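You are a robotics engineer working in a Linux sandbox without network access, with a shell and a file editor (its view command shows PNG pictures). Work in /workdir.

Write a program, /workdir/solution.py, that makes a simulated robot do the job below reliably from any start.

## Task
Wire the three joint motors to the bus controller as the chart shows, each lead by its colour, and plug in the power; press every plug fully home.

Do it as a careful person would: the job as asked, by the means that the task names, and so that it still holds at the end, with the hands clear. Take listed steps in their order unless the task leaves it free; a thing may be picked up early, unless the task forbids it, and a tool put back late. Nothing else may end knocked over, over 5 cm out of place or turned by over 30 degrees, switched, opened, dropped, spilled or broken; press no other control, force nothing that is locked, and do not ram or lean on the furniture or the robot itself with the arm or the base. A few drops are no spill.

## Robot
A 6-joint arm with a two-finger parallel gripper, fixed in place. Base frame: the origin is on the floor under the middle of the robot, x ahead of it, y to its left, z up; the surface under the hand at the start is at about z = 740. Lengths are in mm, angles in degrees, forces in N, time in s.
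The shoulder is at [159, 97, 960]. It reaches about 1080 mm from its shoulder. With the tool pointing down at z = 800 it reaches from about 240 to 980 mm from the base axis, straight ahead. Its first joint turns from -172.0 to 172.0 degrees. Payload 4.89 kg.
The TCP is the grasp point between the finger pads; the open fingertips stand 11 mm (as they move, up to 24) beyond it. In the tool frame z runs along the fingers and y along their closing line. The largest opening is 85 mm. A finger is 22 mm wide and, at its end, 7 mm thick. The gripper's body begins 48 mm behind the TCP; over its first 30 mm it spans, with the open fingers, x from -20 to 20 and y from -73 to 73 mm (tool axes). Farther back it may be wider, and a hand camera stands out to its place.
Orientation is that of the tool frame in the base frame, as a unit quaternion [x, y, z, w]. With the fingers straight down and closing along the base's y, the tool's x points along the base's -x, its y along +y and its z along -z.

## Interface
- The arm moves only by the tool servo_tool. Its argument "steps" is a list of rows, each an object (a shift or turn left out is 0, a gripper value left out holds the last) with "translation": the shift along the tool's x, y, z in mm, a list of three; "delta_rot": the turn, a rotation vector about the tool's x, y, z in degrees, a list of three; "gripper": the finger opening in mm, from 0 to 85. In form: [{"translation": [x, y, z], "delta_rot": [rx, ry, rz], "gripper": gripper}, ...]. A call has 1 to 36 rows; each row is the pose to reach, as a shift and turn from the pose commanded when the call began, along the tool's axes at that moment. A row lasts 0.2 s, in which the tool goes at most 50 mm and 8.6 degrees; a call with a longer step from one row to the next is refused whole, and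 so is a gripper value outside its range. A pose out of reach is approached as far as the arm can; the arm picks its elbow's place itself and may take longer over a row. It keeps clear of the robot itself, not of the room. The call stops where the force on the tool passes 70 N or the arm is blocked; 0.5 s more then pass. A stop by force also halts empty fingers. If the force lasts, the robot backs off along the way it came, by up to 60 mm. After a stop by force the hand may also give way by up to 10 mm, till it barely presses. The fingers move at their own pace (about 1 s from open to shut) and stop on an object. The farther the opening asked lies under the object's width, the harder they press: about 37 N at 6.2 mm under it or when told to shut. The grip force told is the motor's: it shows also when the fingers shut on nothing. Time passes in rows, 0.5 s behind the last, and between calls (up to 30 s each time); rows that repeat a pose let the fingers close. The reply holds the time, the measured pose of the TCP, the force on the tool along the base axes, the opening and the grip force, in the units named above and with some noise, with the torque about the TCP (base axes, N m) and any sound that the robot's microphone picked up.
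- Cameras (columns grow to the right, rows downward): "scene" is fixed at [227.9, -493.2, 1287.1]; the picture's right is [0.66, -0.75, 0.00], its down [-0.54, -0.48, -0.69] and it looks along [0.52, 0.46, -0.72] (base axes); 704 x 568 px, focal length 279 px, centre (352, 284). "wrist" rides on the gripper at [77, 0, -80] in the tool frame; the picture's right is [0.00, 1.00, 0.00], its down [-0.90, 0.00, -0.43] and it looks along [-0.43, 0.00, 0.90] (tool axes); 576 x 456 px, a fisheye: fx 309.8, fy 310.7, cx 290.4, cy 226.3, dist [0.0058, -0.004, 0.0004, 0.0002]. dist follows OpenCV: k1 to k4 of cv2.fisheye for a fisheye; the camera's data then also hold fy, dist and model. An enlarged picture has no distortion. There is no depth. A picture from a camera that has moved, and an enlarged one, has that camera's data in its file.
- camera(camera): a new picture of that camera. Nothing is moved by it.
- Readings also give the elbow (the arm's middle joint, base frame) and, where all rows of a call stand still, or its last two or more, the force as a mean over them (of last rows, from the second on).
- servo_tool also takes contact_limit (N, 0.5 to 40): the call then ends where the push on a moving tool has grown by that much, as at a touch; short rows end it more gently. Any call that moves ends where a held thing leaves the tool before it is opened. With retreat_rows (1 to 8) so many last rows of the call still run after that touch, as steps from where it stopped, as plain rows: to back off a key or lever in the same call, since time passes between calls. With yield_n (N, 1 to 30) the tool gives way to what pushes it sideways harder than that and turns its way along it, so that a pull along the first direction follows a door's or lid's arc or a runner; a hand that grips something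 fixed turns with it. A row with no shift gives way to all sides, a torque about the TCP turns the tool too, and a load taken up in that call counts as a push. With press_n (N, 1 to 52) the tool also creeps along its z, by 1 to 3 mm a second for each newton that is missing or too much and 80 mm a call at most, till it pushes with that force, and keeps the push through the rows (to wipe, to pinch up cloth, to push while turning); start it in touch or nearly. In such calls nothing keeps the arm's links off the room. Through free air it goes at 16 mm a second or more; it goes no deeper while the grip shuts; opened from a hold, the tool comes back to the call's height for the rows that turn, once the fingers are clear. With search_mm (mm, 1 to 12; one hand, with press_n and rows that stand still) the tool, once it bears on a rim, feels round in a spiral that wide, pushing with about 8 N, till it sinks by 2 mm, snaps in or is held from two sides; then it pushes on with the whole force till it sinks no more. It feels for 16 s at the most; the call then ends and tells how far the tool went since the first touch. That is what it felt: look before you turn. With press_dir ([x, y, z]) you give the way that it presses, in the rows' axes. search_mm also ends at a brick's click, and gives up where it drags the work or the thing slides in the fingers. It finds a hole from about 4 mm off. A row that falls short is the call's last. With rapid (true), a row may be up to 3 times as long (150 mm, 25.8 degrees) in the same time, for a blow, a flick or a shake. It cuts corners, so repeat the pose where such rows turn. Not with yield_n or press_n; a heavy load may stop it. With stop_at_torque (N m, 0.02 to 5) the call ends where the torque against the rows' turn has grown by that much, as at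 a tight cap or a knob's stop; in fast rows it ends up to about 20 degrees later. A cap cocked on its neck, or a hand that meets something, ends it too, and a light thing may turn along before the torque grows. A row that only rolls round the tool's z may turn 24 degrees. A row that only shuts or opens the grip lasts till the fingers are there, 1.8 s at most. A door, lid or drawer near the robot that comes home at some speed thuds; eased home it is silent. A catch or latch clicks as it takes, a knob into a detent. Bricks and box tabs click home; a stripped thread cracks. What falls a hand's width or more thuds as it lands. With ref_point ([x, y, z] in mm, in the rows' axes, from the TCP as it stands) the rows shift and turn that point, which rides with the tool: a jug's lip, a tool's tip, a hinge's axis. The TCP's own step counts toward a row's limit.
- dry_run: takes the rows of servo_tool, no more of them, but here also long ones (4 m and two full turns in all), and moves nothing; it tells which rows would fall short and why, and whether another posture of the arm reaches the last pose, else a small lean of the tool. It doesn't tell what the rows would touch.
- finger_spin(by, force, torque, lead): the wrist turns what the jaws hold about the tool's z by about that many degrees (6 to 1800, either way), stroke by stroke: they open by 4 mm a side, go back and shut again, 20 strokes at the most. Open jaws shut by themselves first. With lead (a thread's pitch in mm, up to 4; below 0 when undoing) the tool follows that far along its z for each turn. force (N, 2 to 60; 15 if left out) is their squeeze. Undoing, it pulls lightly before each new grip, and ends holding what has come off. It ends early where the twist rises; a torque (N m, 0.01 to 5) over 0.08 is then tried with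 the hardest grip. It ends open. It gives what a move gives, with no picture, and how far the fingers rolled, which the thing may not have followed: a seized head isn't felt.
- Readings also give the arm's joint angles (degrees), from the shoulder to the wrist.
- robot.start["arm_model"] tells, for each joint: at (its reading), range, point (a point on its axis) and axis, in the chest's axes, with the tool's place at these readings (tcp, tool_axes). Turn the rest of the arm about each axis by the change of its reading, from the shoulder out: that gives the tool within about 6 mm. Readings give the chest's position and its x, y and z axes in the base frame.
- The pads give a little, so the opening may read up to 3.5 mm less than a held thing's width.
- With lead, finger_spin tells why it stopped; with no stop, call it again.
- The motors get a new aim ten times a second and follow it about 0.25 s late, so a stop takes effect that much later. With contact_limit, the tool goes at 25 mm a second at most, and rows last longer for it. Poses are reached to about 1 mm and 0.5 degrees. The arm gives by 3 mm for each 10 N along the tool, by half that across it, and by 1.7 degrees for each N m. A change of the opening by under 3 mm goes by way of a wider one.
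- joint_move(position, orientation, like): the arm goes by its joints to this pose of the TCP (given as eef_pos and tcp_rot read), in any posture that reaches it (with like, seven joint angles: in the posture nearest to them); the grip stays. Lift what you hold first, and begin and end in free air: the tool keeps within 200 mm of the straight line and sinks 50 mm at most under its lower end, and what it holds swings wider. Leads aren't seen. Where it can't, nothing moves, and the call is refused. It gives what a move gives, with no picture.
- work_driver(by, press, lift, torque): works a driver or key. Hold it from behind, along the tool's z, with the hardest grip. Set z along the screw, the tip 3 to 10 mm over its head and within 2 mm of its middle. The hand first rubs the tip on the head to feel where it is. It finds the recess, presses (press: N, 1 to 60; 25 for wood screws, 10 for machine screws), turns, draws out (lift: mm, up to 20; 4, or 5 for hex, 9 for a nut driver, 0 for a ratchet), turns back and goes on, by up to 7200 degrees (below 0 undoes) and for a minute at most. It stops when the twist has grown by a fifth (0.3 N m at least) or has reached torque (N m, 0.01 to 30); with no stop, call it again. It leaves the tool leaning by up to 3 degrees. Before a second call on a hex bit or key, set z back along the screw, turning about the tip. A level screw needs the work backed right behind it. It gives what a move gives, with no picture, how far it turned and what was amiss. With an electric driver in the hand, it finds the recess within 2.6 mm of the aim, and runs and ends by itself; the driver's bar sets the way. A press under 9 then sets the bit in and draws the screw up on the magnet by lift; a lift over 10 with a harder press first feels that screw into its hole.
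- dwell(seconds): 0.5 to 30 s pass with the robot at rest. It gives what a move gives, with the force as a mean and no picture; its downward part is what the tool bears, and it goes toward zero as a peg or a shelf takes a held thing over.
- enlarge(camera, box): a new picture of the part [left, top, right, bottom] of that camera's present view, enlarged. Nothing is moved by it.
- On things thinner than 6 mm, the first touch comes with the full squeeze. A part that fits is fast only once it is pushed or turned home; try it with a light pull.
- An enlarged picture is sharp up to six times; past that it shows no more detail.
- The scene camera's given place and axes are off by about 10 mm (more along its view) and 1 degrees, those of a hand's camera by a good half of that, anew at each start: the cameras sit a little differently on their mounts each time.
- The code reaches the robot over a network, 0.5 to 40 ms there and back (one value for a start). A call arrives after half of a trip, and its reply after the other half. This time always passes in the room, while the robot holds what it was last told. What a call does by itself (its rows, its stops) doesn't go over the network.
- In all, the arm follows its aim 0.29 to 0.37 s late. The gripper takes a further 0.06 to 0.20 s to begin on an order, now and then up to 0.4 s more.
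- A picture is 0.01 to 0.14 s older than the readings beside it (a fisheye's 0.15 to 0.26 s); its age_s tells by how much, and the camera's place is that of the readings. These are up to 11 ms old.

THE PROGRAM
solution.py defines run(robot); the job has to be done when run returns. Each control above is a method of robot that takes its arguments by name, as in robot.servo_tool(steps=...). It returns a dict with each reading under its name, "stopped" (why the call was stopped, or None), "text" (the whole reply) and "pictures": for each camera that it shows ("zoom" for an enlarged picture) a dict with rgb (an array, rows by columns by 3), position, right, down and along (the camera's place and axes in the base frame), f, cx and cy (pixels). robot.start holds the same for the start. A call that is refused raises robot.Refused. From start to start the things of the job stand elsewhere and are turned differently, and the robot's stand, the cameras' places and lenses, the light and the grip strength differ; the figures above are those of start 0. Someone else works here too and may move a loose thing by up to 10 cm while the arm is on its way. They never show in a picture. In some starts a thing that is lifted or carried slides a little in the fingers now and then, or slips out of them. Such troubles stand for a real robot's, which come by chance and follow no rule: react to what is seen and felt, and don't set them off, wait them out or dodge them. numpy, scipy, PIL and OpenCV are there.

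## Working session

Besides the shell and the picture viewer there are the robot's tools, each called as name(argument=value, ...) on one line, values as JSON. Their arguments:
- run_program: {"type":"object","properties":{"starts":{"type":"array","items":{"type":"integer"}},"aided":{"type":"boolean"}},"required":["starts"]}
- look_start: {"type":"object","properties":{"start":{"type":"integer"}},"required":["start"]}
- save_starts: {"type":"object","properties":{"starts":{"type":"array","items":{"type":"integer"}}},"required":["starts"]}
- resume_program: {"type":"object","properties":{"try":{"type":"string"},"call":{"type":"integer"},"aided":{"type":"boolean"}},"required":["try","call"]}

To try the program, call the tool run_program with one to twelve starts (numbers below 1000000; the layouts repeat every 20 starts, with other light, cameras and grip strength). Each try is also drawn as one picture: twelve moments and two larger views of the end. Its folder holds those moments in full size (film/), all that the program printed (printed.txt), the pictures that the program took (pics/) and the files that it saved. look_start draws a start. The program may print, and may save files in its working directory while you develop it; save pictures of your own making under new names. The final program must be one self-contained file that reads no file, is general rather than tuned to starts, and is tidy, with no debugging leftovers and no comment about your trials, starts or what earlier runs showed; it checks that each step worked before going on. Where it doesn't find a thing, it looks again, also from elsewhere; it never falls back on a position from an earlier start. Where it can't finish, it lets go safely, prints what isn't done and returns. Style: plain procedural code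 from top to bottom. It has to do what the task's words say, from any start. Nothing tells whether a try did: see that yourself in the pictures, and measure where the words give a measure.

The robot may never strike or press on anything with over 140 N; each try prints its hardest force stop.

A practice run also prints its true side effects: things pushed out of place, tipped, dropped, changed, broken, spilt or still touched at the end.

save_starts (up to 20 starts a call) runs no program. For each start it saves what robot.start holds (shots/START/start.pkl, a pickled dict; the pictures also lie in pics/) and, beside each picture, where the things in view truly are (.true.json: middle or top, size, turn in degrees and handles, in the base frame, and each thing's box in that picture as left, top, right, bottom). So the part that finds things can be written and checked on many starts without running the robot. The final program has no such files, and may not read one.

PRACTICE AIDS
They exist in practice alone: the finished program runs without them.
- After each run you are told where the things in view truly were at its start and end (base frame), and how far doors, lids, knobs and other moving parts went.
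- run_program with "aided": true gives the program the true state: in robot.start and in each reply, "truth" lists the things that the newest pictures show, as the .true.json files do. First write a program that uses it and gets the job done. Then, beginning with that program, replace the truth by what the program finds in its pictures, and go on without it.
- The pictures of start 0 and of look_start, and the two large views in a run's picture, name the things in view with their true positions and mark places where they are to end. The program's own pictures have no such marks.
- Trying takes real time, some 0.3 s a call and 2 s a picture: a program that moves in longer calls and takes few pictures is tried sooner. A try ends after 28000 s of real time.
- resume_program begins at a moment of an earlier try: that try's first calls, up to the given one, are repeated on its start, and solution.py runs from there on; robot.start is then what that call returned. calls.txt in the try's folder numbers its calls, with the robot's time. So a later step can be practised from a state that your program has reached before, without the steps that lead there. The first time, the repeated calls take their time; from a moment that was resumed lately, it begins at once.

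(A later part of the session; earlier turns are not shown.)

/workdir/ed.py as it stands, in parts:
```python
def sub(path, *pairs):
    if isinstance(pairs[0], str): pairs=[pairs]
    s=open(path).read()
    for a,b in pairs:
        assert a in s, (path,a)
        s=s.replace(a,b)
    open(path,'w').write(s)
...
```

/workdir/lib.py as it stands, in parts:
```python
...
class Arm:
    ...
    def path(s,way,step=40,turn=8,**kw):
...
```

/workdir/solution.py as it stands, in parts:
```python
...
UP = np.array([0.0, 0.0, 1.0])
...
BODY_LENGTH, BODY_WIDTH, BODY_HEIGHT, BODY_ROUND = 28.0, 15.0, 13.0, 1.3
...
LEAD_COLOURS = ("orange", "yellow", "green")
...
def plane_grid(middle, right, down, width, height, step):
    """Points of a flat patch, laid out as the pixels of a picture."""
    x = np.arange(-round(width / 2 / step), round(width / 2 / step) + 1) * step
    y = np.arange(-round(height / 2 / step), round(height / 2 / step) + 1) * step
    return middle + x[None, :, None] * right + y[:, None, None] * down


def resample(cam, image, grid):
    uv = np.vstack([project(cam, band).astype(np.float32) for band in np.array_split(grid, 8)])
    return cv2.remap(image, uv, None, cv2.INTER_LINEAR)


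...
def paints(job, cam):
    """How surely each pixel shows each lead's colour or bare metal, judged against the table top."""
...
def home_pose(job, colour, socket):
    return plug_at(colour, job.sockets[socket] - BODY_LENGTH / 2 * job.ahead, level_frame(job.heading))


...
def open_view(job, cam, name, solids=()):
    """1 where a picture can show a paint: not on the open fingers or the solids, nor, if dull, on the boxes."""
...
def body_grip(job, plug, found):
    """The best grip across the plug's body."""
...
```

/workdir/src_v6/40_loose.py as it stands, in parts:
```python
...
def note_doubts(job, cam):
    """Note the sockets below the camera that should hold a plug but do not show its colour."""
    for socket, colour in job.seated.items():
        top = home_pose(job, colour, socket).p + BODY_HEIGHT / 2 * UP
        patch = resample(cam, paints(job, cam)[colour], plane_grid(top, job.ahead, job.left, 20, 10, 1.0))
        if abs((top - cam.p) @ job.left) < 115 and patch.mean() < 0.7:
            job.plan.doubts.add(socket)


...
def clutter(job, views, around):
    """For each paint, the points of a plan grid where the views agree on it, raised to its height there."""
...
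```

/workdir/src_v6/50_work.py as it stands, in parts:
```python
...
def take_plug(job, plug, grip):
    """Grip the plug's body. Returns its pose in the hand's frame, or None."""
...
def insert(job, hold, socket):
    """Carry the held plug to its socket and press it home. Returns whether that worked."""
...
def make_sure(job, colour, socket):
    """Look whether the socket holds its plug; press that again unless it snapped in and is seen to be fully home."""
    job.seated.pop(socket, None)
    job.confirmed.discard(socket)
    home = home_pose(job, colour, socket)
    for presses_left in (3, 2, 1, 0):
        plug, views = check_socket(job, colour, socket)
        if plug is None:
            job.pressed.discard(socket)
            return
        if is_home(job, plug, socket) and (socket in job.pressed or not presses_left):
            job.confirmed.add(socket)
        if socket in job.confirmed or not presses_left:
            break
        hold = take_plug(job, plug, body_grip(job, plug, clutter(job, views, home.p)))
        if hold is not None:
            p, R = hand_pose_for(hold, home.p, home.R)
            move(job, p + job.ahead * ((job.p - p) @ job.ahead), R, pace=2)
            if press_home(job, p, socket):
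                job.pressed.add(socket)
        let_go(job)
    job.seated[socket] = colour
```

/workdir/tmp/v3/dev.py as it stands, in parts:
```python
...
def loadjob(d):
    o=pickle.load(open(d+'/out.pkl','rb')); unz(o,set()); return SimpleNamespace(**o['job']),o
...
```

View /workdir/tmp/a.png

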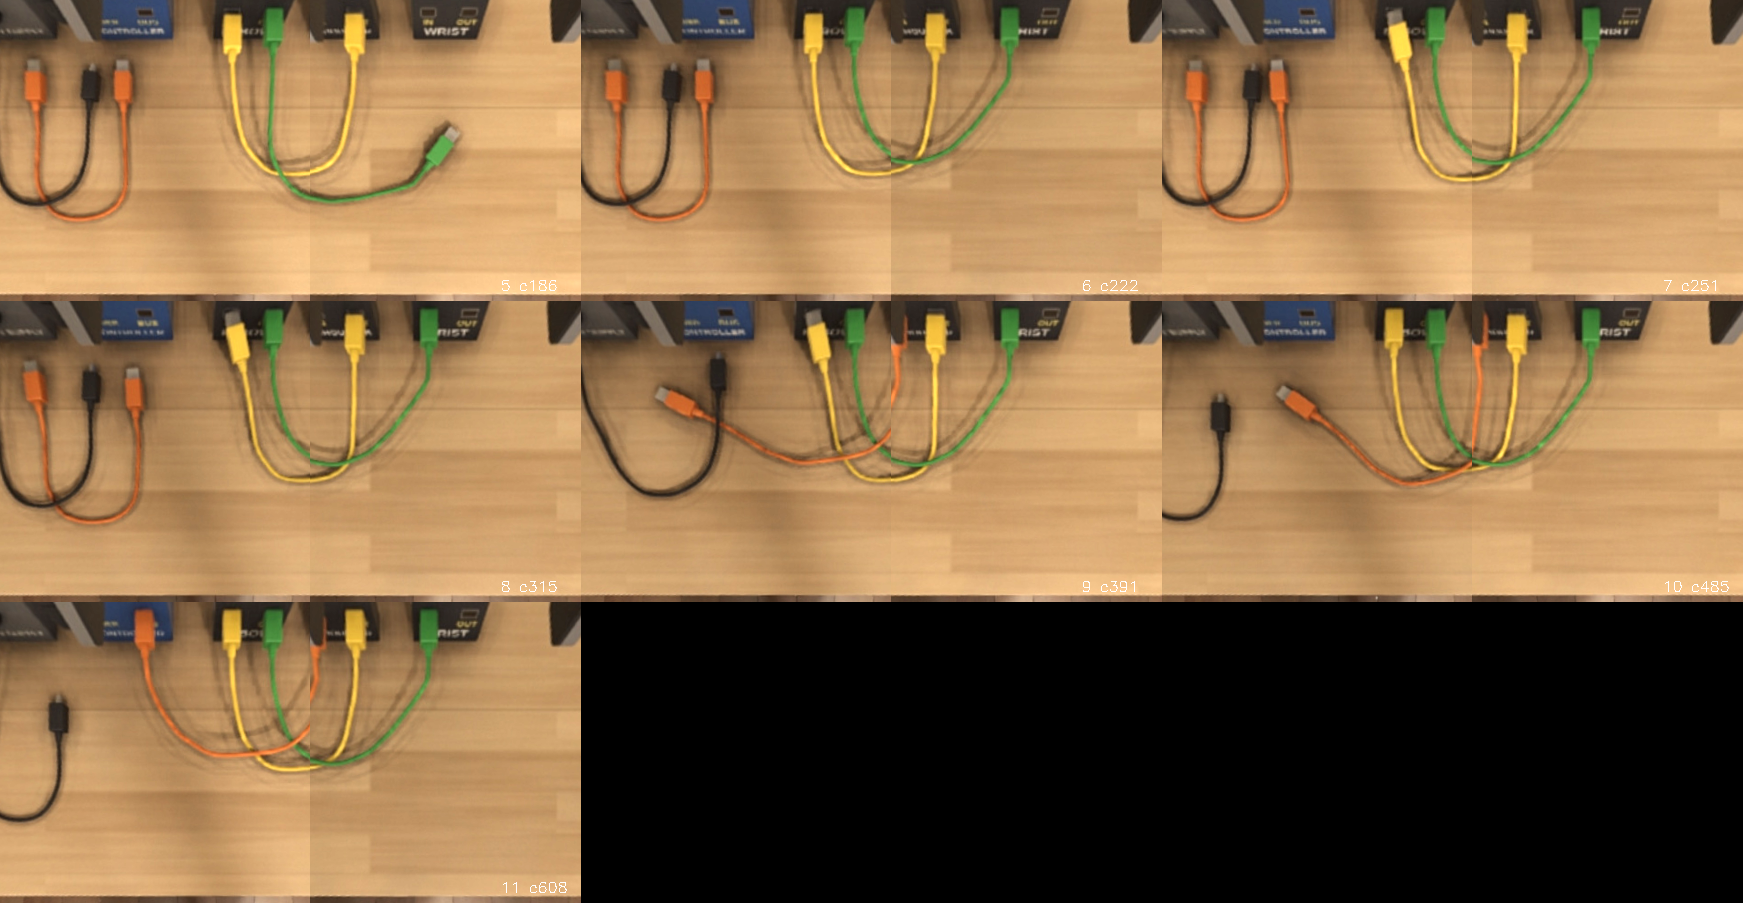

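```bash
cd /workdir && cat > tmp/t.py <<'EOF'
import sys, solution as S, dev, numpy as np, cv2, glob
from solution import *
ims=[]
for d in ('runs/031_start463','runs/031_start470'):
    job,o=dev.loadjob(d)
    l=[l for l in o['log'] if l[1]=='over'][-1]
    for cam in l[2]:
        row=[]
        for colour in LEAD_COLOURS:
            for socket in job.wiring[colour]:
                top=home_pose(job,colour,socket).p+BODY_HEIGHT/2*UP
                g=plane_grid(top,job.ahead,job.left,20,10,1.0)
                row.append((socket,round(float((top-cam.p)@job.left)),round(float(resample(cam,paints(job,cam)[colour],g).mean()),2),round(float(resample(cam,open_view(job,cam,colour),g).mean()),2)))
        print(sorted(row))
        ims.append(cam.rgb[::-1,::-1,::-1])
cv2.imwrite('tmp/a.png',np.vstack([np.hstack(ims[:2]),np.hstack(ims[2:4])]))
EOF
PYTHONPATH=. python3 tmp/t.py; grep -n "doubt 2" runs/031_start463/trace.txt; awk '/doubt 2/{c++} c==1' runs/031_start463/trace.txt | grep -v enlarge | sed -n '1,24p' | cut -c1-230
```

```text
366:# doubt 2
450:# doubt 2
547:# doubt 2
# doubt 2
252 422.5 close_views>place_camera>move>send n=7 {} aim[ 18.   28.7 126.6] at[ 17.   28.4 127.2] F[-0.2 -0.4 -0.2] gap 85.5 [-50, 41, 0, 75, 116, 90, -5] []
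254 424.7 close_views>place_camera>move>send n=8 {} aim[103.  -56.3 149.6] at[103.2 -55.9 150.7] F[-0.  -0.2  0.1] gap 85.5 [-55, 51, 0, 53, 104, 90, -10] []
256 427.0 close_views>place_camera>move>send n=8 {} aim[188.   28.7 126.6] at[186.3  29.8 128.7] F[ 0.3  0.1 -0.2] gap 85.5 [-63, 41, 0, 75, 116, 90, -18] []
# socket 2 [-9.2  -6.49 -6.  ] [ -0.97 -14.24  15.26] 0.94
258 429.7 take_plug>take>move>send n=6 {} aim[104.4  30.9  88. ] at[104.4  30.4  89.3] F[-0.4 -0.2  0.1] gap 23.6 [-57, 43, 0, 78, 121, 90, -27] []
259 430.8 take_plug>take>move>send n=1 {'contact_limit': 5} aim[104.4  30.9  78. ] at[103.5  30.9  78.4] F[ 0.2 -0.1 -0.6] gap 23.6 [-57, 43, 0, 79, 122, 90, -27] []
260 431.8 take>creep>move>send n=2 {'contact_limit': 6} aim[104.4  30.9  73. ] at[103.7  30.7  74.2] F[-0.1  0.4 -0.3] gap 23.6 [-57, 44, 0, 79, 123, 90, -27] []
261 433.0 take>creep>move>send n=3 {'contact_limit': 6} aim[104.4  30.9  68. ] at[103.7  31.   68.1] F[0.4 0.3 0.1] gap 23.6 [-57, 44, 0, 79, 123, 90, -27] []
262 434.3 take_plug>take>move>send n=5 {'contact_limit': 4} aim[104.4  30.9  54. ] at[105.1  30.4  64.9] F[-0.1  0.5  1.7] gap 23.2 [-57, 44, 0, 79, 124, 90, -27] ["stopped in row 4: the force on the tool changed by as much as was
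# down [ 0.33 -0.81 10.92]
263 438.6 make_sure>let_go>move>send n=11 {'contact_limit': 4} aim[104.2  30.9 139. ] at[105.3  31.1 137.8] F[-0.   0.1  0.3] gap 23.5 [-57, 39, 0, 76, 116, 90, -27] []
264 440.5 close_views>place_camera>move>send n=6 {} aim[ 18.   28.7 126.6] at[ 19.1  29.1 126.9] F[-0.5 -0.  -0. ] gap 85.2 [-50, 41, 0, 76, 116, 90, -5] []
266 442.7 close_views>place_camera>move>send n=8 {} aim[103.  -56.3 149.6] at[102.6 -55.8 149.8] F[ 0.3  0.  -0.1] gap 85.2 [-55, 51, 0, 53, 104, 90, -10] []
268 445.0 close_views>place_camera>move>send n=8 {} aim[188.   28.7 126.6] at[188.   28.8 126.7] F[ 0.2  0.5 -0.2] gap 85.2 [-63, 41, 0, 75, 116, 90, -18] []
# socket 2 [-9.4  -6.5  -5.82] [ -1.53 -14.45  15.16] 0.92
270 447.8 take_plug>take>move>send n=6 {} aim[105.2  33.9  88. ] at[104.9  34.8  87.6] F[-0.  -0.1 -0.2] gap 23.4 [-57, 42, 0, 79, 121, 90, -28] []
271 448.9 take_plug>take>move>send n=1 {'contact_limit': 5} aim[105.2  33.9  77.4] at[105.   34.7  76.7] F[ 0.2  0.5 -0.2] gap 23.4 [-57, 43, 0, 79, 122, 90, -28] []
272 449.9 take>creep>move>send n=2 {'contact_limit': 6} aim[105.2  33.9  72.4] at[104.4  33.7  71.7] F[-0.1  0.1 -1. ] gap 23.4 [-57, 44, 0, 79, 123, 90, -28] []
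273 450.9 take>creep>move>send n=2 {'contact_limit': 6} aim[105.2  33.9  67.4] at[105.1  35.3  66.5] F[-0.6 -0.6 -1.1] gap 23.4 [-57, 44, 0, 80, 124, 90, -28] []
274 452.2 take_plug>take>move>send n=5 {'contact_limit': 4} aim[105.2  33.9  53.4] at[106.   34.3  64.7] F[0.6 0.3 0.9] gap 23.4 [-57, 44, 0, 80, 124, 90, -28] ["stopped in row 4: the force on the tool changed by as much as was as
# down [-0.56 -0.69 11.28]
275 456.6 make_sure>let_go>move>send n=11 {'contact_limit': 4} aim[105.1  34.4 139. ] at[105.5  33.8 138.3] F[-0.1 -0.1 -0.1] gap 23.4 [-57, 39, 0, 77, 116, 90, -28] []
276 458.4 close_views>place_camera>move>send n=6 {} aim[ 18.   28.7 126.6] at[ 16.3  27.8 127.5] F[-0.5  0.   0.1] gap 85.3 [-50, 41, 0, 75, 116, 90, -5] []Traceback (most recent call last):
  File "/workdir/tmp/t.py", line 1, in <module>
    import sys, solution as S, dev, numpy as np, cv2, glob
  File "/workdir/solution.py", line 10, in <module>
    import cv2
ModuleNotFoundError: No module named 'cv2'
```

View /workdir/tmp/a.png

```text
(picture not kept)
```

```bash
cd /workdir && cp tmp/t.py t_doubt.py && python3 t_doubt.py
```

```text
[(1, 270, 0.84, 1.0), (2, 194, 1.0, 0.68), (3, 158, 1.0, 0.0), (4, 94, 0.0, 0.0), (5, 58, 1.0, 1.0), (6, -6, 1.0, 1.0)]
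[(1, 50, 0.99, 1.0), (2, -26, 1.0, 1.0), (3, -62, 1.0, 1.0), (4, -126, 0.0, 0.0), (5, -162, 0.96, 0.0), (6, -226, 1.0, 0.7)]
[(1, 272, 0.91, 1.0), (2, 196, 1.0, 0.83), (3, 160, 1.0, 0.0), (4, 96, 0.32, 0.0), (5, 60, 1.0, 1.0), (6, -4, 1.0, 1.0)]
[(1, 51, 1.0, 1.0), (2, -25, 1.0, 1.0), (3, -61, 1.0, 1.0), (4, -125, 0.36, 0.0), (5, -161, 1.0, 0.0), (6, -225, 1.0, 1.0)]
```

View /workdir/tmp/a.png

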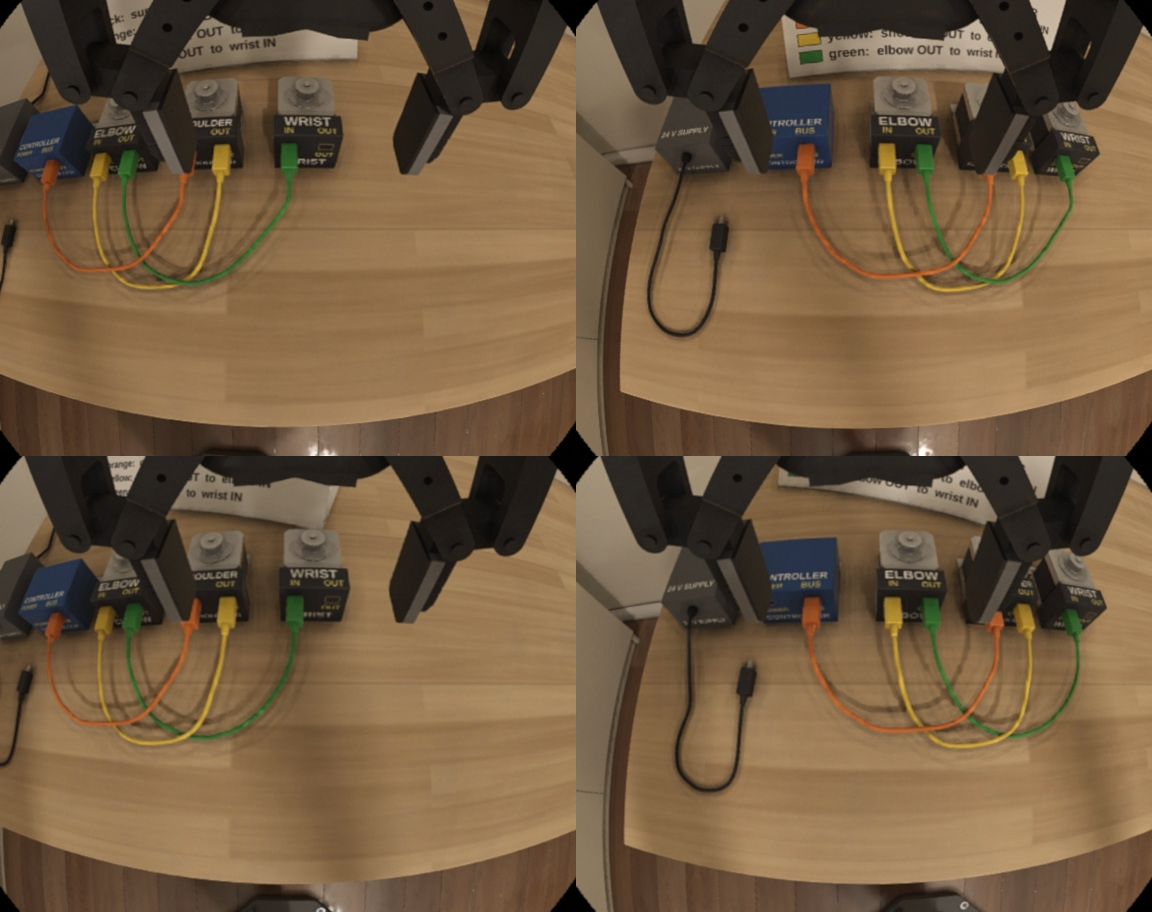

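```bash
cd /workdir && cat > tmp/e.py <<'EOF'
from ed import *
sub("src/40_loose.py",
("""    \"\"\"Note the sockets below the camera that should hold a plug but do not show its colour.\"\"\"
    for socket, colour in job.seated.items():
        top""",
"""    \"\"\"Note the unconfirmed sockets below the camera that should hold a plug but do not show its colour.\"\"\"
    for socket in job.seated.keys() - job.confirmed:
        colour = job.seated[socket]
        top"""))
sub("src/50_work.py",
("""        hold = take_plug(job, plug, body_grip(job, plug, clutter(job, views, home.p)))
        if hold is not None:
            p, R""",
"""        grip = body_grip(job, plug, clutter(job, views, home.p))
        hold = take_plug(job, plug, grip)
        if hold is None:
            job.failed_grips.append(grip.tips)
        else:
            p, R"""))
EOF
python3 - <<'EOF'
import sys; sys.path.insert(0,'/workdir'); exec(open('/workdir/tmp/e.py').read())
EOF
sh mk.sh final; wc -l solution.py; awk 'length>120' solution.py | wc -l; grep -nE 'dbg|keep\(|truth|open\(|pickle' solution.py
python3 - <<'EOF'
import ast,re
src=open('/workdir/solution.py').read(); t=ast.parse(src)
names=[n.id for n in ast.walk(t) if isinstance(n,ast.Name) and isinstance(n.ctx,ast.Load)]
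for n in t.body:
    if isinstance(n,ast.FunctionDef):
        if n.name not in names and n.name!='run': print('unused fn',n.name)
        st={m.id for m in ast.walk(n) if isinstance(m,ast.Name) and isinstance(m.ctx,ast.Store)}|{a.arg for a in n.args.args}
        ld={m.id for m in ast.walk(n) if isinstance(m,ast.Name) and isinstance(m.ctx,ast.Load)}
        if st-ld-{'_'}: print(n.name,'unused',st-ld-{'_'})
    if isinstance(n,ast.Assign):
        for m in ast.walk(n.targets[0]):
            if isinstance(m,ast.Name) and m.id not in names: print('unused const',m.id)
print(max((n.end_lineno-n.lineno,n.name) for n in t.body if isinstance(n,ast.FunctionDef)))
EOF
grep -n '#' solution.py | cut -c1-140
```

```text
1400 solution.py
0
(27, 'find_edges')
39:# ---------------------------------------------------------------- geometry
119:# ---------------------------------------------------------------- arm and hand camera
237:# ---------------------------------------------------------------- the row of boxes and its sockets
379:    # Each view: where it aims along the row, its swing, the hand's pitch, the camera's range and height.
406:# ---------------------------------------------------------------- seeing plugs
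549:# ---------------------------------------------------------------- the chart
610:# ---------------------------------------------------------------- finding loose plugs
800:# ---------------------------------------------------------------- choosing a grip
898:# ---------------------------------------------------------------- choosing a place
987:# ---------------------------------------------------------------- picking up and putting down
1089:# ---------------------------------------------------------------- plugging in
1106:    # One view tells depth and tilt poorly, so a small change in them counts only in part.
1135:    # The black plug is checked farther out, where it shows against the table instead of the dark box.
1200:# ---------------------------------------------------------------- the order of work
```

run_program(starts=[500,501,502,503,504,505,506,507,508,509])

```text
start 500: the program ran to its end; ended at 605 s after 393 calls; force stops 0; side effects: none; picture: runs/032_start500/film.png
truly, at the start (base frame, mm): orange lead middle [475.0, -196.0, 743.0]; orange plug middle [568.0, -228.0, 746.0], turned -136.0 degrees; orange plug middle [505.0, -289.0, 746.0], turned -136.0 degrees; yellow lead middle [361.0, -256.0, 744.0]; yellow plug middle [443.0, -309.0, 746.0], turned -149.0 degrees; yellow plug middle [368.0, -354.0, 747.0], turned -150.0 degrees; green lead middle [380.0, -317.0, 743.0]; green plug middle [438.0, -396.0, 746.0], turned -170.0 degrees; green plug middle [351.0, -412.0, 746.0], turned -170.0 degrees; power lead middle [627.0, -146.0, 749.0]; black plug middle [638.0, -203.0, 746.0], turned -137.0 degrees
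truly, at the end (base frame, mm): orange lead middle [488.0, -317.0, 773.0]; orange plug middle [606.0, -310.0, 782.0], turned -135.0 degrees; orange plug middle [482.0, -434.0, 782.0], turned -135.0 degrees; yellow lead middle [445.0, -352.0, 770.0]; yellow plug middle [552.0, -363.0, 782.0], turned -135.0 degrees; yellow plug middle [456.0, -460.0, 782.0], turned -135.0 degrees; green lead middle [412.0, -391.0, 770.0]; green plug middle [526.0, -389.0, 782.0], turned -135.0 degrees; green plug middle [411.0, -505.0, 782.0], turned -135.0 degrees; power lead middle [608.0, -197.0, 760.0]; black plug middle [634.0, -279.0, 782.0], turned -135.0 degrees; wiring chart middle [728.0, -631.0, 873.0], turned -148.0 degrees
Done: every plug is home.

start 501: the program ran to its end; ended at 833 s after 487 calls; force stops 0; side effects: none; picture: runs/032_start501/film.png
truly, at the start (base frame, mm): orange lead middle [399.0, -334.0, 743.0]; orange plug middle [499.0, -336.0, 746.0], turned -118.0 degrees; orange plug middle [454.0, -417.0, 746.0], turned -118.0 degrees; yellow lead middle [386.0, -323.0, 744.0]; yellow plug middle [470.0, -381.0, 746.0], turned -149.0 degrees; yellow plug middle [395.0, -413.0, 746.0], turned -142.0 degrees; green lead middle [213.0, -527.0, 743.0]; green plug middle [311.0, -533.0, 746.0], turned -120.0 degrees; green plug middle [267.0, -610.0, 746.0], turned -120.0 degrees; power lead middle [538.0, -229.0, 749.0]; black plug middle [529.0, -297.0, 746.0], turned -137.0 degrees; wiring chart middle [577.0, -707.0, 873.0], turned -154.0 degrees
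truly, at the end (base frame, mm): orange lead middle [417.0, -388.0, 773.0]; orange plug middle [535.0, -381.0, 782.0], turned -135.0 degrees; orange plug middle [411.0, -505.0, 782.0], turned -135.0 degrees; yellow lead middle [375.0, -423.0, 770.0]; yellow plug middle [481.0, -435.0, 782.0], turned -135.0 degrees; yellow plug middle [385.0, -531.0, 782.0], turned -135.0 degrees; green lead middle [341.0, -462.0, 769.0]; green plug middle [456.0, -460.0, 782.0], turned -135.0 degrees; green plug middle [340.0, -576.0, 782.0], turned -135.0 degrees; power lead middle [539.0, -265.0, 761.0]; black plug middle [563.0, -350.0, 782.0], turned -135.0 degrees; wiring chart middle [577.0, -707.0, 873.0], turned -154.0 degrees
Done: every plug is home.

start 502: the program ran to its end; ended at 544 s after 356 calls; force stops 0; side effects: none; picture: runs/032_start502/film.png
truly, at the start (base frame, mm): orange lead middle [517.0, -287.0, 743.0]; orange plug middle [596.0, -345.0, 746.0], turned -153.0 degrees; orange plug middle [518.0, -385.0, 746.0], turned -153.0 degrees; yellow lead middle [406.0, -382.0, 743.0]; yellow plug middle [483.0, -442.0, 746.0], turned -155.0 degrees; yellow plug middle [404.0, -480.0, 746.0], turned -155.0 degrees; green lead middle [298.0, -598.0, 743.0]; green plug middle [395.0, -609.0, 746.0], turned -123.0 degrees; green plug middle [347.0, -683.0, 746.0], turned -123.0 degrees; power lead middle [652.0, -271.0, 749.0]; black plug middle [666.0, -342.0, 746.0], turned -141.0 degrees
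truly, at the end (base frame, mm): orange lead middle [524.0, -423.0, 771.0]; orange plug middle [641.0, -416.0, 782.0], turned -135.0 degrees; orange plug middle [517.0, -540.0, 782.0], turned -135.0 degrees; yellow lead middle [481.0, -459.0, 767.0]; yellow plug middle [587.0, -470.0, 782.0], turned -135.0 degrees; yellow plug middle [491.0, -566.0, 782.0], turned -135.0 degrees; green lead middle [447.0, -496.0, 773.0]; green plug middle [562.0, -495.0, 782.0], turned -135.0 degrees; green plug middle [446.0, -611.0, 782.0], turned -135.0 degrees; power lead middle [643.0, -303.0, 758.0]; black plug middle [669.0, -385.0, 781.0], turned -135.0 degrees; wiring chart middle [748.0, -652.0, 873.0], turned -140.0 degrees
Done: every plug is home.

start 503: the program ran to its end; ended at 640 s after 377 calls; force stops 0; side effects: none; picture: runs/032_start503/film.png
truly, at the start (base frame, mm): orange lead middle [604.0, -347.0, 743.0]; orange plug middle [697.0, -377.0, 746.0], turned -135.0 degrees; orange plug middle [635.0, -440.0, 746.0], turned -135.0 degrees; yellow lead middle [444.0, -365.0, 742.0]; yellow plug middle [518.0, -429.0, 746.0], turned -157.0 degrees; yellow plug middle [437.0, -463.0, 746.0], turned -157.0 degrees; green lead middle [271.0, -528.0, 742.0]; green plug middle [369.0, -540.0, 746.0], turned -123.0 degrees; green plug middle [320.0, -613.0, 746.0], turned -123.0 degrees; power lead middle [657.0, -335.0, 753.0]; black plug middle [657.0, -416.0, 746.0], turned -141.0 degrees
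truly, at the end (base frame, mm): orange lead middle [524.0, -494.0, 773.0]; orange plug middle [641.0, -487.0, 782.0], turned -135.0 degrees; orange plug middle [517.0, -611.0, 782.0], turned -135.0 degrees; yellow lead middle [480.0, -529.0, 770.0]; yellow plug middle [588.0, -540.0, 782.0], turned -135.0 degrees; yellow plug middle [491.0, -637.0, 782.0], turned -135.0 degrees; green lead middle [448.0, -567.0, 770.0]; green plug middle [562.0, -566.0, 782.0], turned -135.0 degrees; green plug middle [446.0, -682.0, 782.0], turned -135.0 degrees; power lead middle [650.0, -364.0, 762.0]; black plug middle [670.0, -456.0, 782.0], turned -135.0 degrees; wiring chart middle [722.0, -789.0, 873.0], turned -129.0 degrees
Done: every plug is home.

start 504: the program ran to its end; ended at 645 s after 417 calls; force stops 0; side effects: none; picture: runs/032_start504/film.png
truly, at the start (base frame, mm): orange lead middle [447.0, -352.0, 743.0]; orange plug middle [537.0, -376.0, 746.0], turned -126.0 degrees; orange plug middle [485.0, -447.0, 746.0], turned -126.0 degrees; yellow lead middle [348.0, -349.0, 743.0]; yellow plug middle [425.0, -409.0, 746.0], turned -154.0 degrees; yellow plug middle [347.0, -447.0, 747.0], turned -155.0 degrees; green lead middle [317.0, -457.0, 743.0]; green plug middle [399.0, -511.0, 746.0], turned -149.0 degrees; green plug middle [324.0, -556.0, 746.0], turned -149.0 degrees; power lead middle [567.0, -287.0, 749.0]; black plug middle [575.0, -363.0, 746.0], turned -128.0 degrees
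truly, at the end (base frame, mm): orange lead middle [457.0, -420.0, 772.0]; orange plug middle [571.0, -416.0, 782.0], turned -135.0 degrees; orange plug middle [446.0, -541.0, 782.0], turned -135.0 degrees; yellow lead middle [410.0, -459.0, 768.0]; yellow plug middle [517.0, -470.0, 782.0], turned -135.0 degrees; yellow plug middle [420.0, -566.0, 782.0], turned -135.0 degrees; green lead middle [377.0, -496.0, 774.0]; green plug middle [491.0, -495.0, 782.0], turned -135.0 degrees; green plug middle [375.0, -611.0, 782.0], turned -135.0 degrees; power lead middle [574.0, -300.0, 761.0]; black plug middle [599.0, -385.0, 782.0], turned -135.0 degrees; wiring chart middle [704.0, -698.0, 873.0], turned -116.0 degrees
Done: every plug is home.

start 505: the program ran to its end; ended at 599 s after 391 calls; force stops 0; side effects: none; picture: runs/032_start505/film.png
truly, at the start (base frame, mm): orange lead middle [440.0, -272.0, 743.0]; orange plug middle [536.0, -293.0, 746.0], turned -129.0 degrees; orange plug middle [481.0, -361.0, 746.0], turned -129.0 degrees; yellow lead middle [404.0, -207.0, 744.0]; yellow plug middle [461.0, -288.0, 747.0], turned -171.0 degrees; yellow plug middle [374.0, -300.0, 746.0], turned -171.0 degrees; green lead middle [305.0, -428.0, 743.0]; green plug middle [398.0, -395.0, 746.0], turned -97.0 degrees; green plug middle [388.0, -482.0, 746.0], turned -97.0 degrees; power lead middle [577.0, -185.0, 749.0]; black plug middle [560.0, -250.0, 746.0], turned -142.0 degrees
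truly, at the end (base frame, mm): orange lead middle [453.0, -352.0, 774.0]; orange plug middle [571.0, -345.0, 782.0], turned -135.0 degrees; orange plug middle [446.0, -470.0, 782.0], turned -135.0 degrees; yellow lead middle [410.0, -388.0, 770.0]; yellow plug middle [517.0, -399.0, 782.0], turned -135.0 degrees; yellow plug middle [421.0, -495.0, 782.0], turned -135.0 degrees; green lead middle [377.0, -426.0, 770.0]; green plug middle [491.0, -424.0, 782.0], turned -135.0 degrees; green plug middle [375.0, -540.0, 782.0], turned -135.0 degrees; power lead middle [574.0, -229.0, 761.0]; black plug middle [599.0, -314.0, 782.0], turned -135.0 degrees; wiring chart middle [665.0, -676.0, 873.0], turned -143.0 degrees
Done: every plug is home.

start 506: the program ran to its end; ended at 617 s after 387 calls; force stops 0; side effects: none; picture: runs/032_start506/film.png
truly, at the start (base frame, mm): orange lead middle [484.0, -268.0, 743.0]; orange plug middle [573.0, -310.0, 746.0], turned -142.0 degrees; orange plug middle [504.0, -364.0, 746.0], turned -142.0 degrees; yellow lead middle [358.0, -344.0, 743.0]; yellow plug middle [443.0, -394.0, 746.0], turned -147.0 degrees; yellow plug middle [369.0, -442.0, 746.0], turned -147.0 degrees; green lead middle [285.0, -524.0, 743.0]; green plug middle [383.0, -531.0, 746.0], turned -120.0 degrees; green plug middle [338.0, -607.0, 746.0], turned -120.0 degrees; power lead middle [615.0, -242.0, 749.0]; black plug middle [634.0, -314.0, 746.0], turned -135.0 degrees
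truly, at the end (base frame, mm): orange lead middle [488.0, -388.0, 771.0]; orange plug middle [605.0, -381.0, 782.0], turned -135.0 degrees; orange plug middle [481.0, -505.0, 782.0], turned -135.0 degrees; yellow lead middle [445.0, -424.0, 767.0]; yellow plug middle [552.0, -435.0, 782.0], turned -135.0 degrees; yellow plug middle [456.0, -531.0, 782.0], turned -135.0 degrees; green lead middle [412.0, -461.0, 773.0]; green plug middle [526.0, -460.0, 782.0], turned -135.0 degrees; green plug middle [410.0, -576.0, 782.0], turned -135.0 degrees; power lead middle [608.0, -267.0, 760.0]; black plug middle [634.0, -350.0, 782.0], turned -135.0 degrees; wiring chart middle [664.0, -707.0, 873.0], turned -140.0 degrees
Done: every plug is home.

start 507: the program ran to its end; ended at 599 s after 369 calls; force stops 0; side effects: none; picture: runs/032_start507/film.png
truly, at the start (base frame, mm): orange lead middle [494.0, -314.0, 743.0]; orange plug middle [592.0, -305.0, 746.0], turned -112.0 degrees; orange plug middle [560.0, -387.0, 746.0], turned -112.0 degrees; yellow lead middle [348.0, -473.0, 743.0]; yellow plug middle [445.0, -459.0, 746.0], turned -108.0 degrees; yellow plug middle [418.0, -543.0, 746.0], turned -108.0 degrees; green lead middle [257.0, -605.0, 743.0]; green plug middle [354.0, -593.0, 746.0], turned -109.0 degrees; green plug middle [325.0, -676.0, 746.0], turned -109.0 degrees; power lead middle [625.0, -298.0, 755.0]; black plug middle [647.0, -362.0, 746.0], turned -138.0 degrees
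truly, at the end (base frame, mm): orange lead middle [489.0, -458.0, 770.0]; orange plug middle [606.0, -451.0, 782.0], turned -135.0 degrees; orange plug middle [481.0, -576.0, 782.0], turned -135.0 degrees; yellow lead middle [446.0, -494.0, 766.0]; yellow plug middle [552.0, -505.0, 782.0], turned -135.0 degrees; yellow plug middle [456.0, -601.0, 782.0], turned -135.0 degrees; green lead middle [412.0, -532.0, 773.0]; green plug middle [527.0, -530.0, 782.0], turned -135.0 degrees; green plug middle [411.0, -646.0, 782.0], turned -135.0 degrees; power lead middle [607.0, -337.0, 764.0]; black plug middle [634.0, -420.0, 781.0], turned -135.0 degrees; wiring chart middle [706.0, -767.0, 873.0], turned -147.0 degrees
Done: every plug is home.

start 508: the program ran to its end; ended at 599 s after 378 calls; force stops 0; side effects: none; picture: runs/032_start508/film.png
truly, at the start (base frame, mm): orange lead middle [526.0, -359.0, 743.0]; orange plug middle [622.0, -378.0, 746.0], turned -127.0 degrees; orange plug middle [569.0, -448.0, 746.0], turned -127.0 degrees; yellow lead middle [443.0, -467.0, 743.0]; yellow plug middle [539.0, -484.0, 746.0], turned -126.0 degrees; yellow plug middle [487.0, -555.0, 746.0], turned -126.0 degrees; green lead middle [301.0, -497.0, 742.0]; green plug middle [399.0, -508.0, 746.0], turned -123.0 degrees; green plug middle [351.0, -582.0, 746.0], turned -123.0 degrees; power lead middle [694.0, -289.0, 749.0]; black plug middle [697.0, -352.0, 746.0], turned -141.0 degrees
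truly, at the end (base frame, mm): orange lead middle [559.0, -459.0, 771.0]; orange plug middle [676.0, -452.0, 782.0], turned -135.0 degrees; orange plug middle [552.0, -576.0, 782.0], turned -135.0 degrees; yellow lead middle [516.0, -495.0, 767.0]; yellow plug middle [622.0, -505.0, 782.0], turned -135.0 degrees; yellow plug middle [526.0, -601.0, 782.0], turned -135.0 degrees; green lead middle [482.0, -532.0, 773.0]; green plug middle [597.0, -531.0, 782.0], turned -135.0 degrees; green plug middle [481.0, -647.0, 782.0], turned -135.0 degrees; power lead middle [679.0, -338.0, 761.0]; black plug middle [705.0, -421.0, 782.0], turned -135.0 degrees; wiring chart middle [833.0, -719.0, 873.0], turned -129.0 degrees
Done: every plug is home.

start 509: the program ran to its end; ended at 562 s after 375 calls; force stops 0; side effects: none; picture: runs/032_start509/film.png
truly, at the start (base frame, mm): orange lead middle [458.0, -378.0, 744.0]; orange plug middle [545.0, -416.0, 746.0], turned -142.0 degrees; orange plug middle [481.0, -476.0, 746.0], turned -142.0 degrees; yellow lead middle [426.0, -396.0, 743.0]; yellow plug middle [505.0, -451.0, 746.0], turned -150.0 degrees; yellow plug middle [430.0, -495.0, 746.0], turned -153.0 degrees; green lead middle [310.0, -561.0, 743.0]; green plug middle [408.0, -563.0, 746.0], turned -118.0 degrees; green plug middle [367.0, -641.0, 746.0], turned -118.0 degrees; power lead middle [576.0, -333.0, 749.0]; black plug middle [576.0, -396.0, 746.0], turned -133.0 degrees
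truly, at the end (base frame, mm): orange lead middle [453.0, -494.0, 773.0]; orange plug middle [570.0, -487.0, 782.0], turned -135.0 degrees; orange plug middle [446.0, -611.0, 782.0], turned -135.0 degrees; yellow lead middle [410.0, -529.0, 769.0]; yellow plug middle [517.0, -540.0, 782.0], turned -135.0 degrees; yellow plug middle [421.0, -637.0, 782.0], turned -135.0 degrees; green lead middle [377.0, -568.0, 768.0]; green plug middle [491.0, -566.0, 782.0], turned -135.0 degrees; green plug middle [375.0, -682.0, 782.0], turned -135.0 degrees; power lead middle [574.0, -372.0, 761.0]; black plug middle [599.0, -456.0, 782.0], turned -135.0 degrees
Done: every plug is home.
```

```bash
cd /workdir && cp solution.py tmp/final_032.py && ls runs/032_start500/film runs/032_start501/film | head -40; for s in 500 501 502 503 504 505 506 507 508 509; do cat runs/032_start$s/printed.txt | tail -2; grep -c snap runs/032_start$s/calls.txt; done; head -3 runs/032_start501/calls.txt
```

```text
runs/032_start500/film:
00_0s.png
01_27s.png
02_62s.png
03_91s.png
04_118s.png
05_152s.png
06_204s.png
07_256s.png
08_320s.png
09_397s.png
10_497s.png
11_605s.png

runs/032_start501/film:
00_0s.png
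01_41s.png
02_68s.png
03_109s.png
04_144s.png
05_203s.png
06_254s.png
07_357s.png
08_445s.png
09_620s.png
10_725s.png
11_833s.png
Done: every plug is home.
0
Done: every plug is home.
0
Done: every plug is home.
0
Done: every plug is home.
0
Done: every plug is home.
0
Done: every plug is home.
0
Done: every plug is home.
0
Done: every plug is home.
0
Done: every plug is home.
0
Done: every plug is home.
0
1 3.9 s servo_tool
2 4.0 s camera
3 5.9 s servo_tool
```

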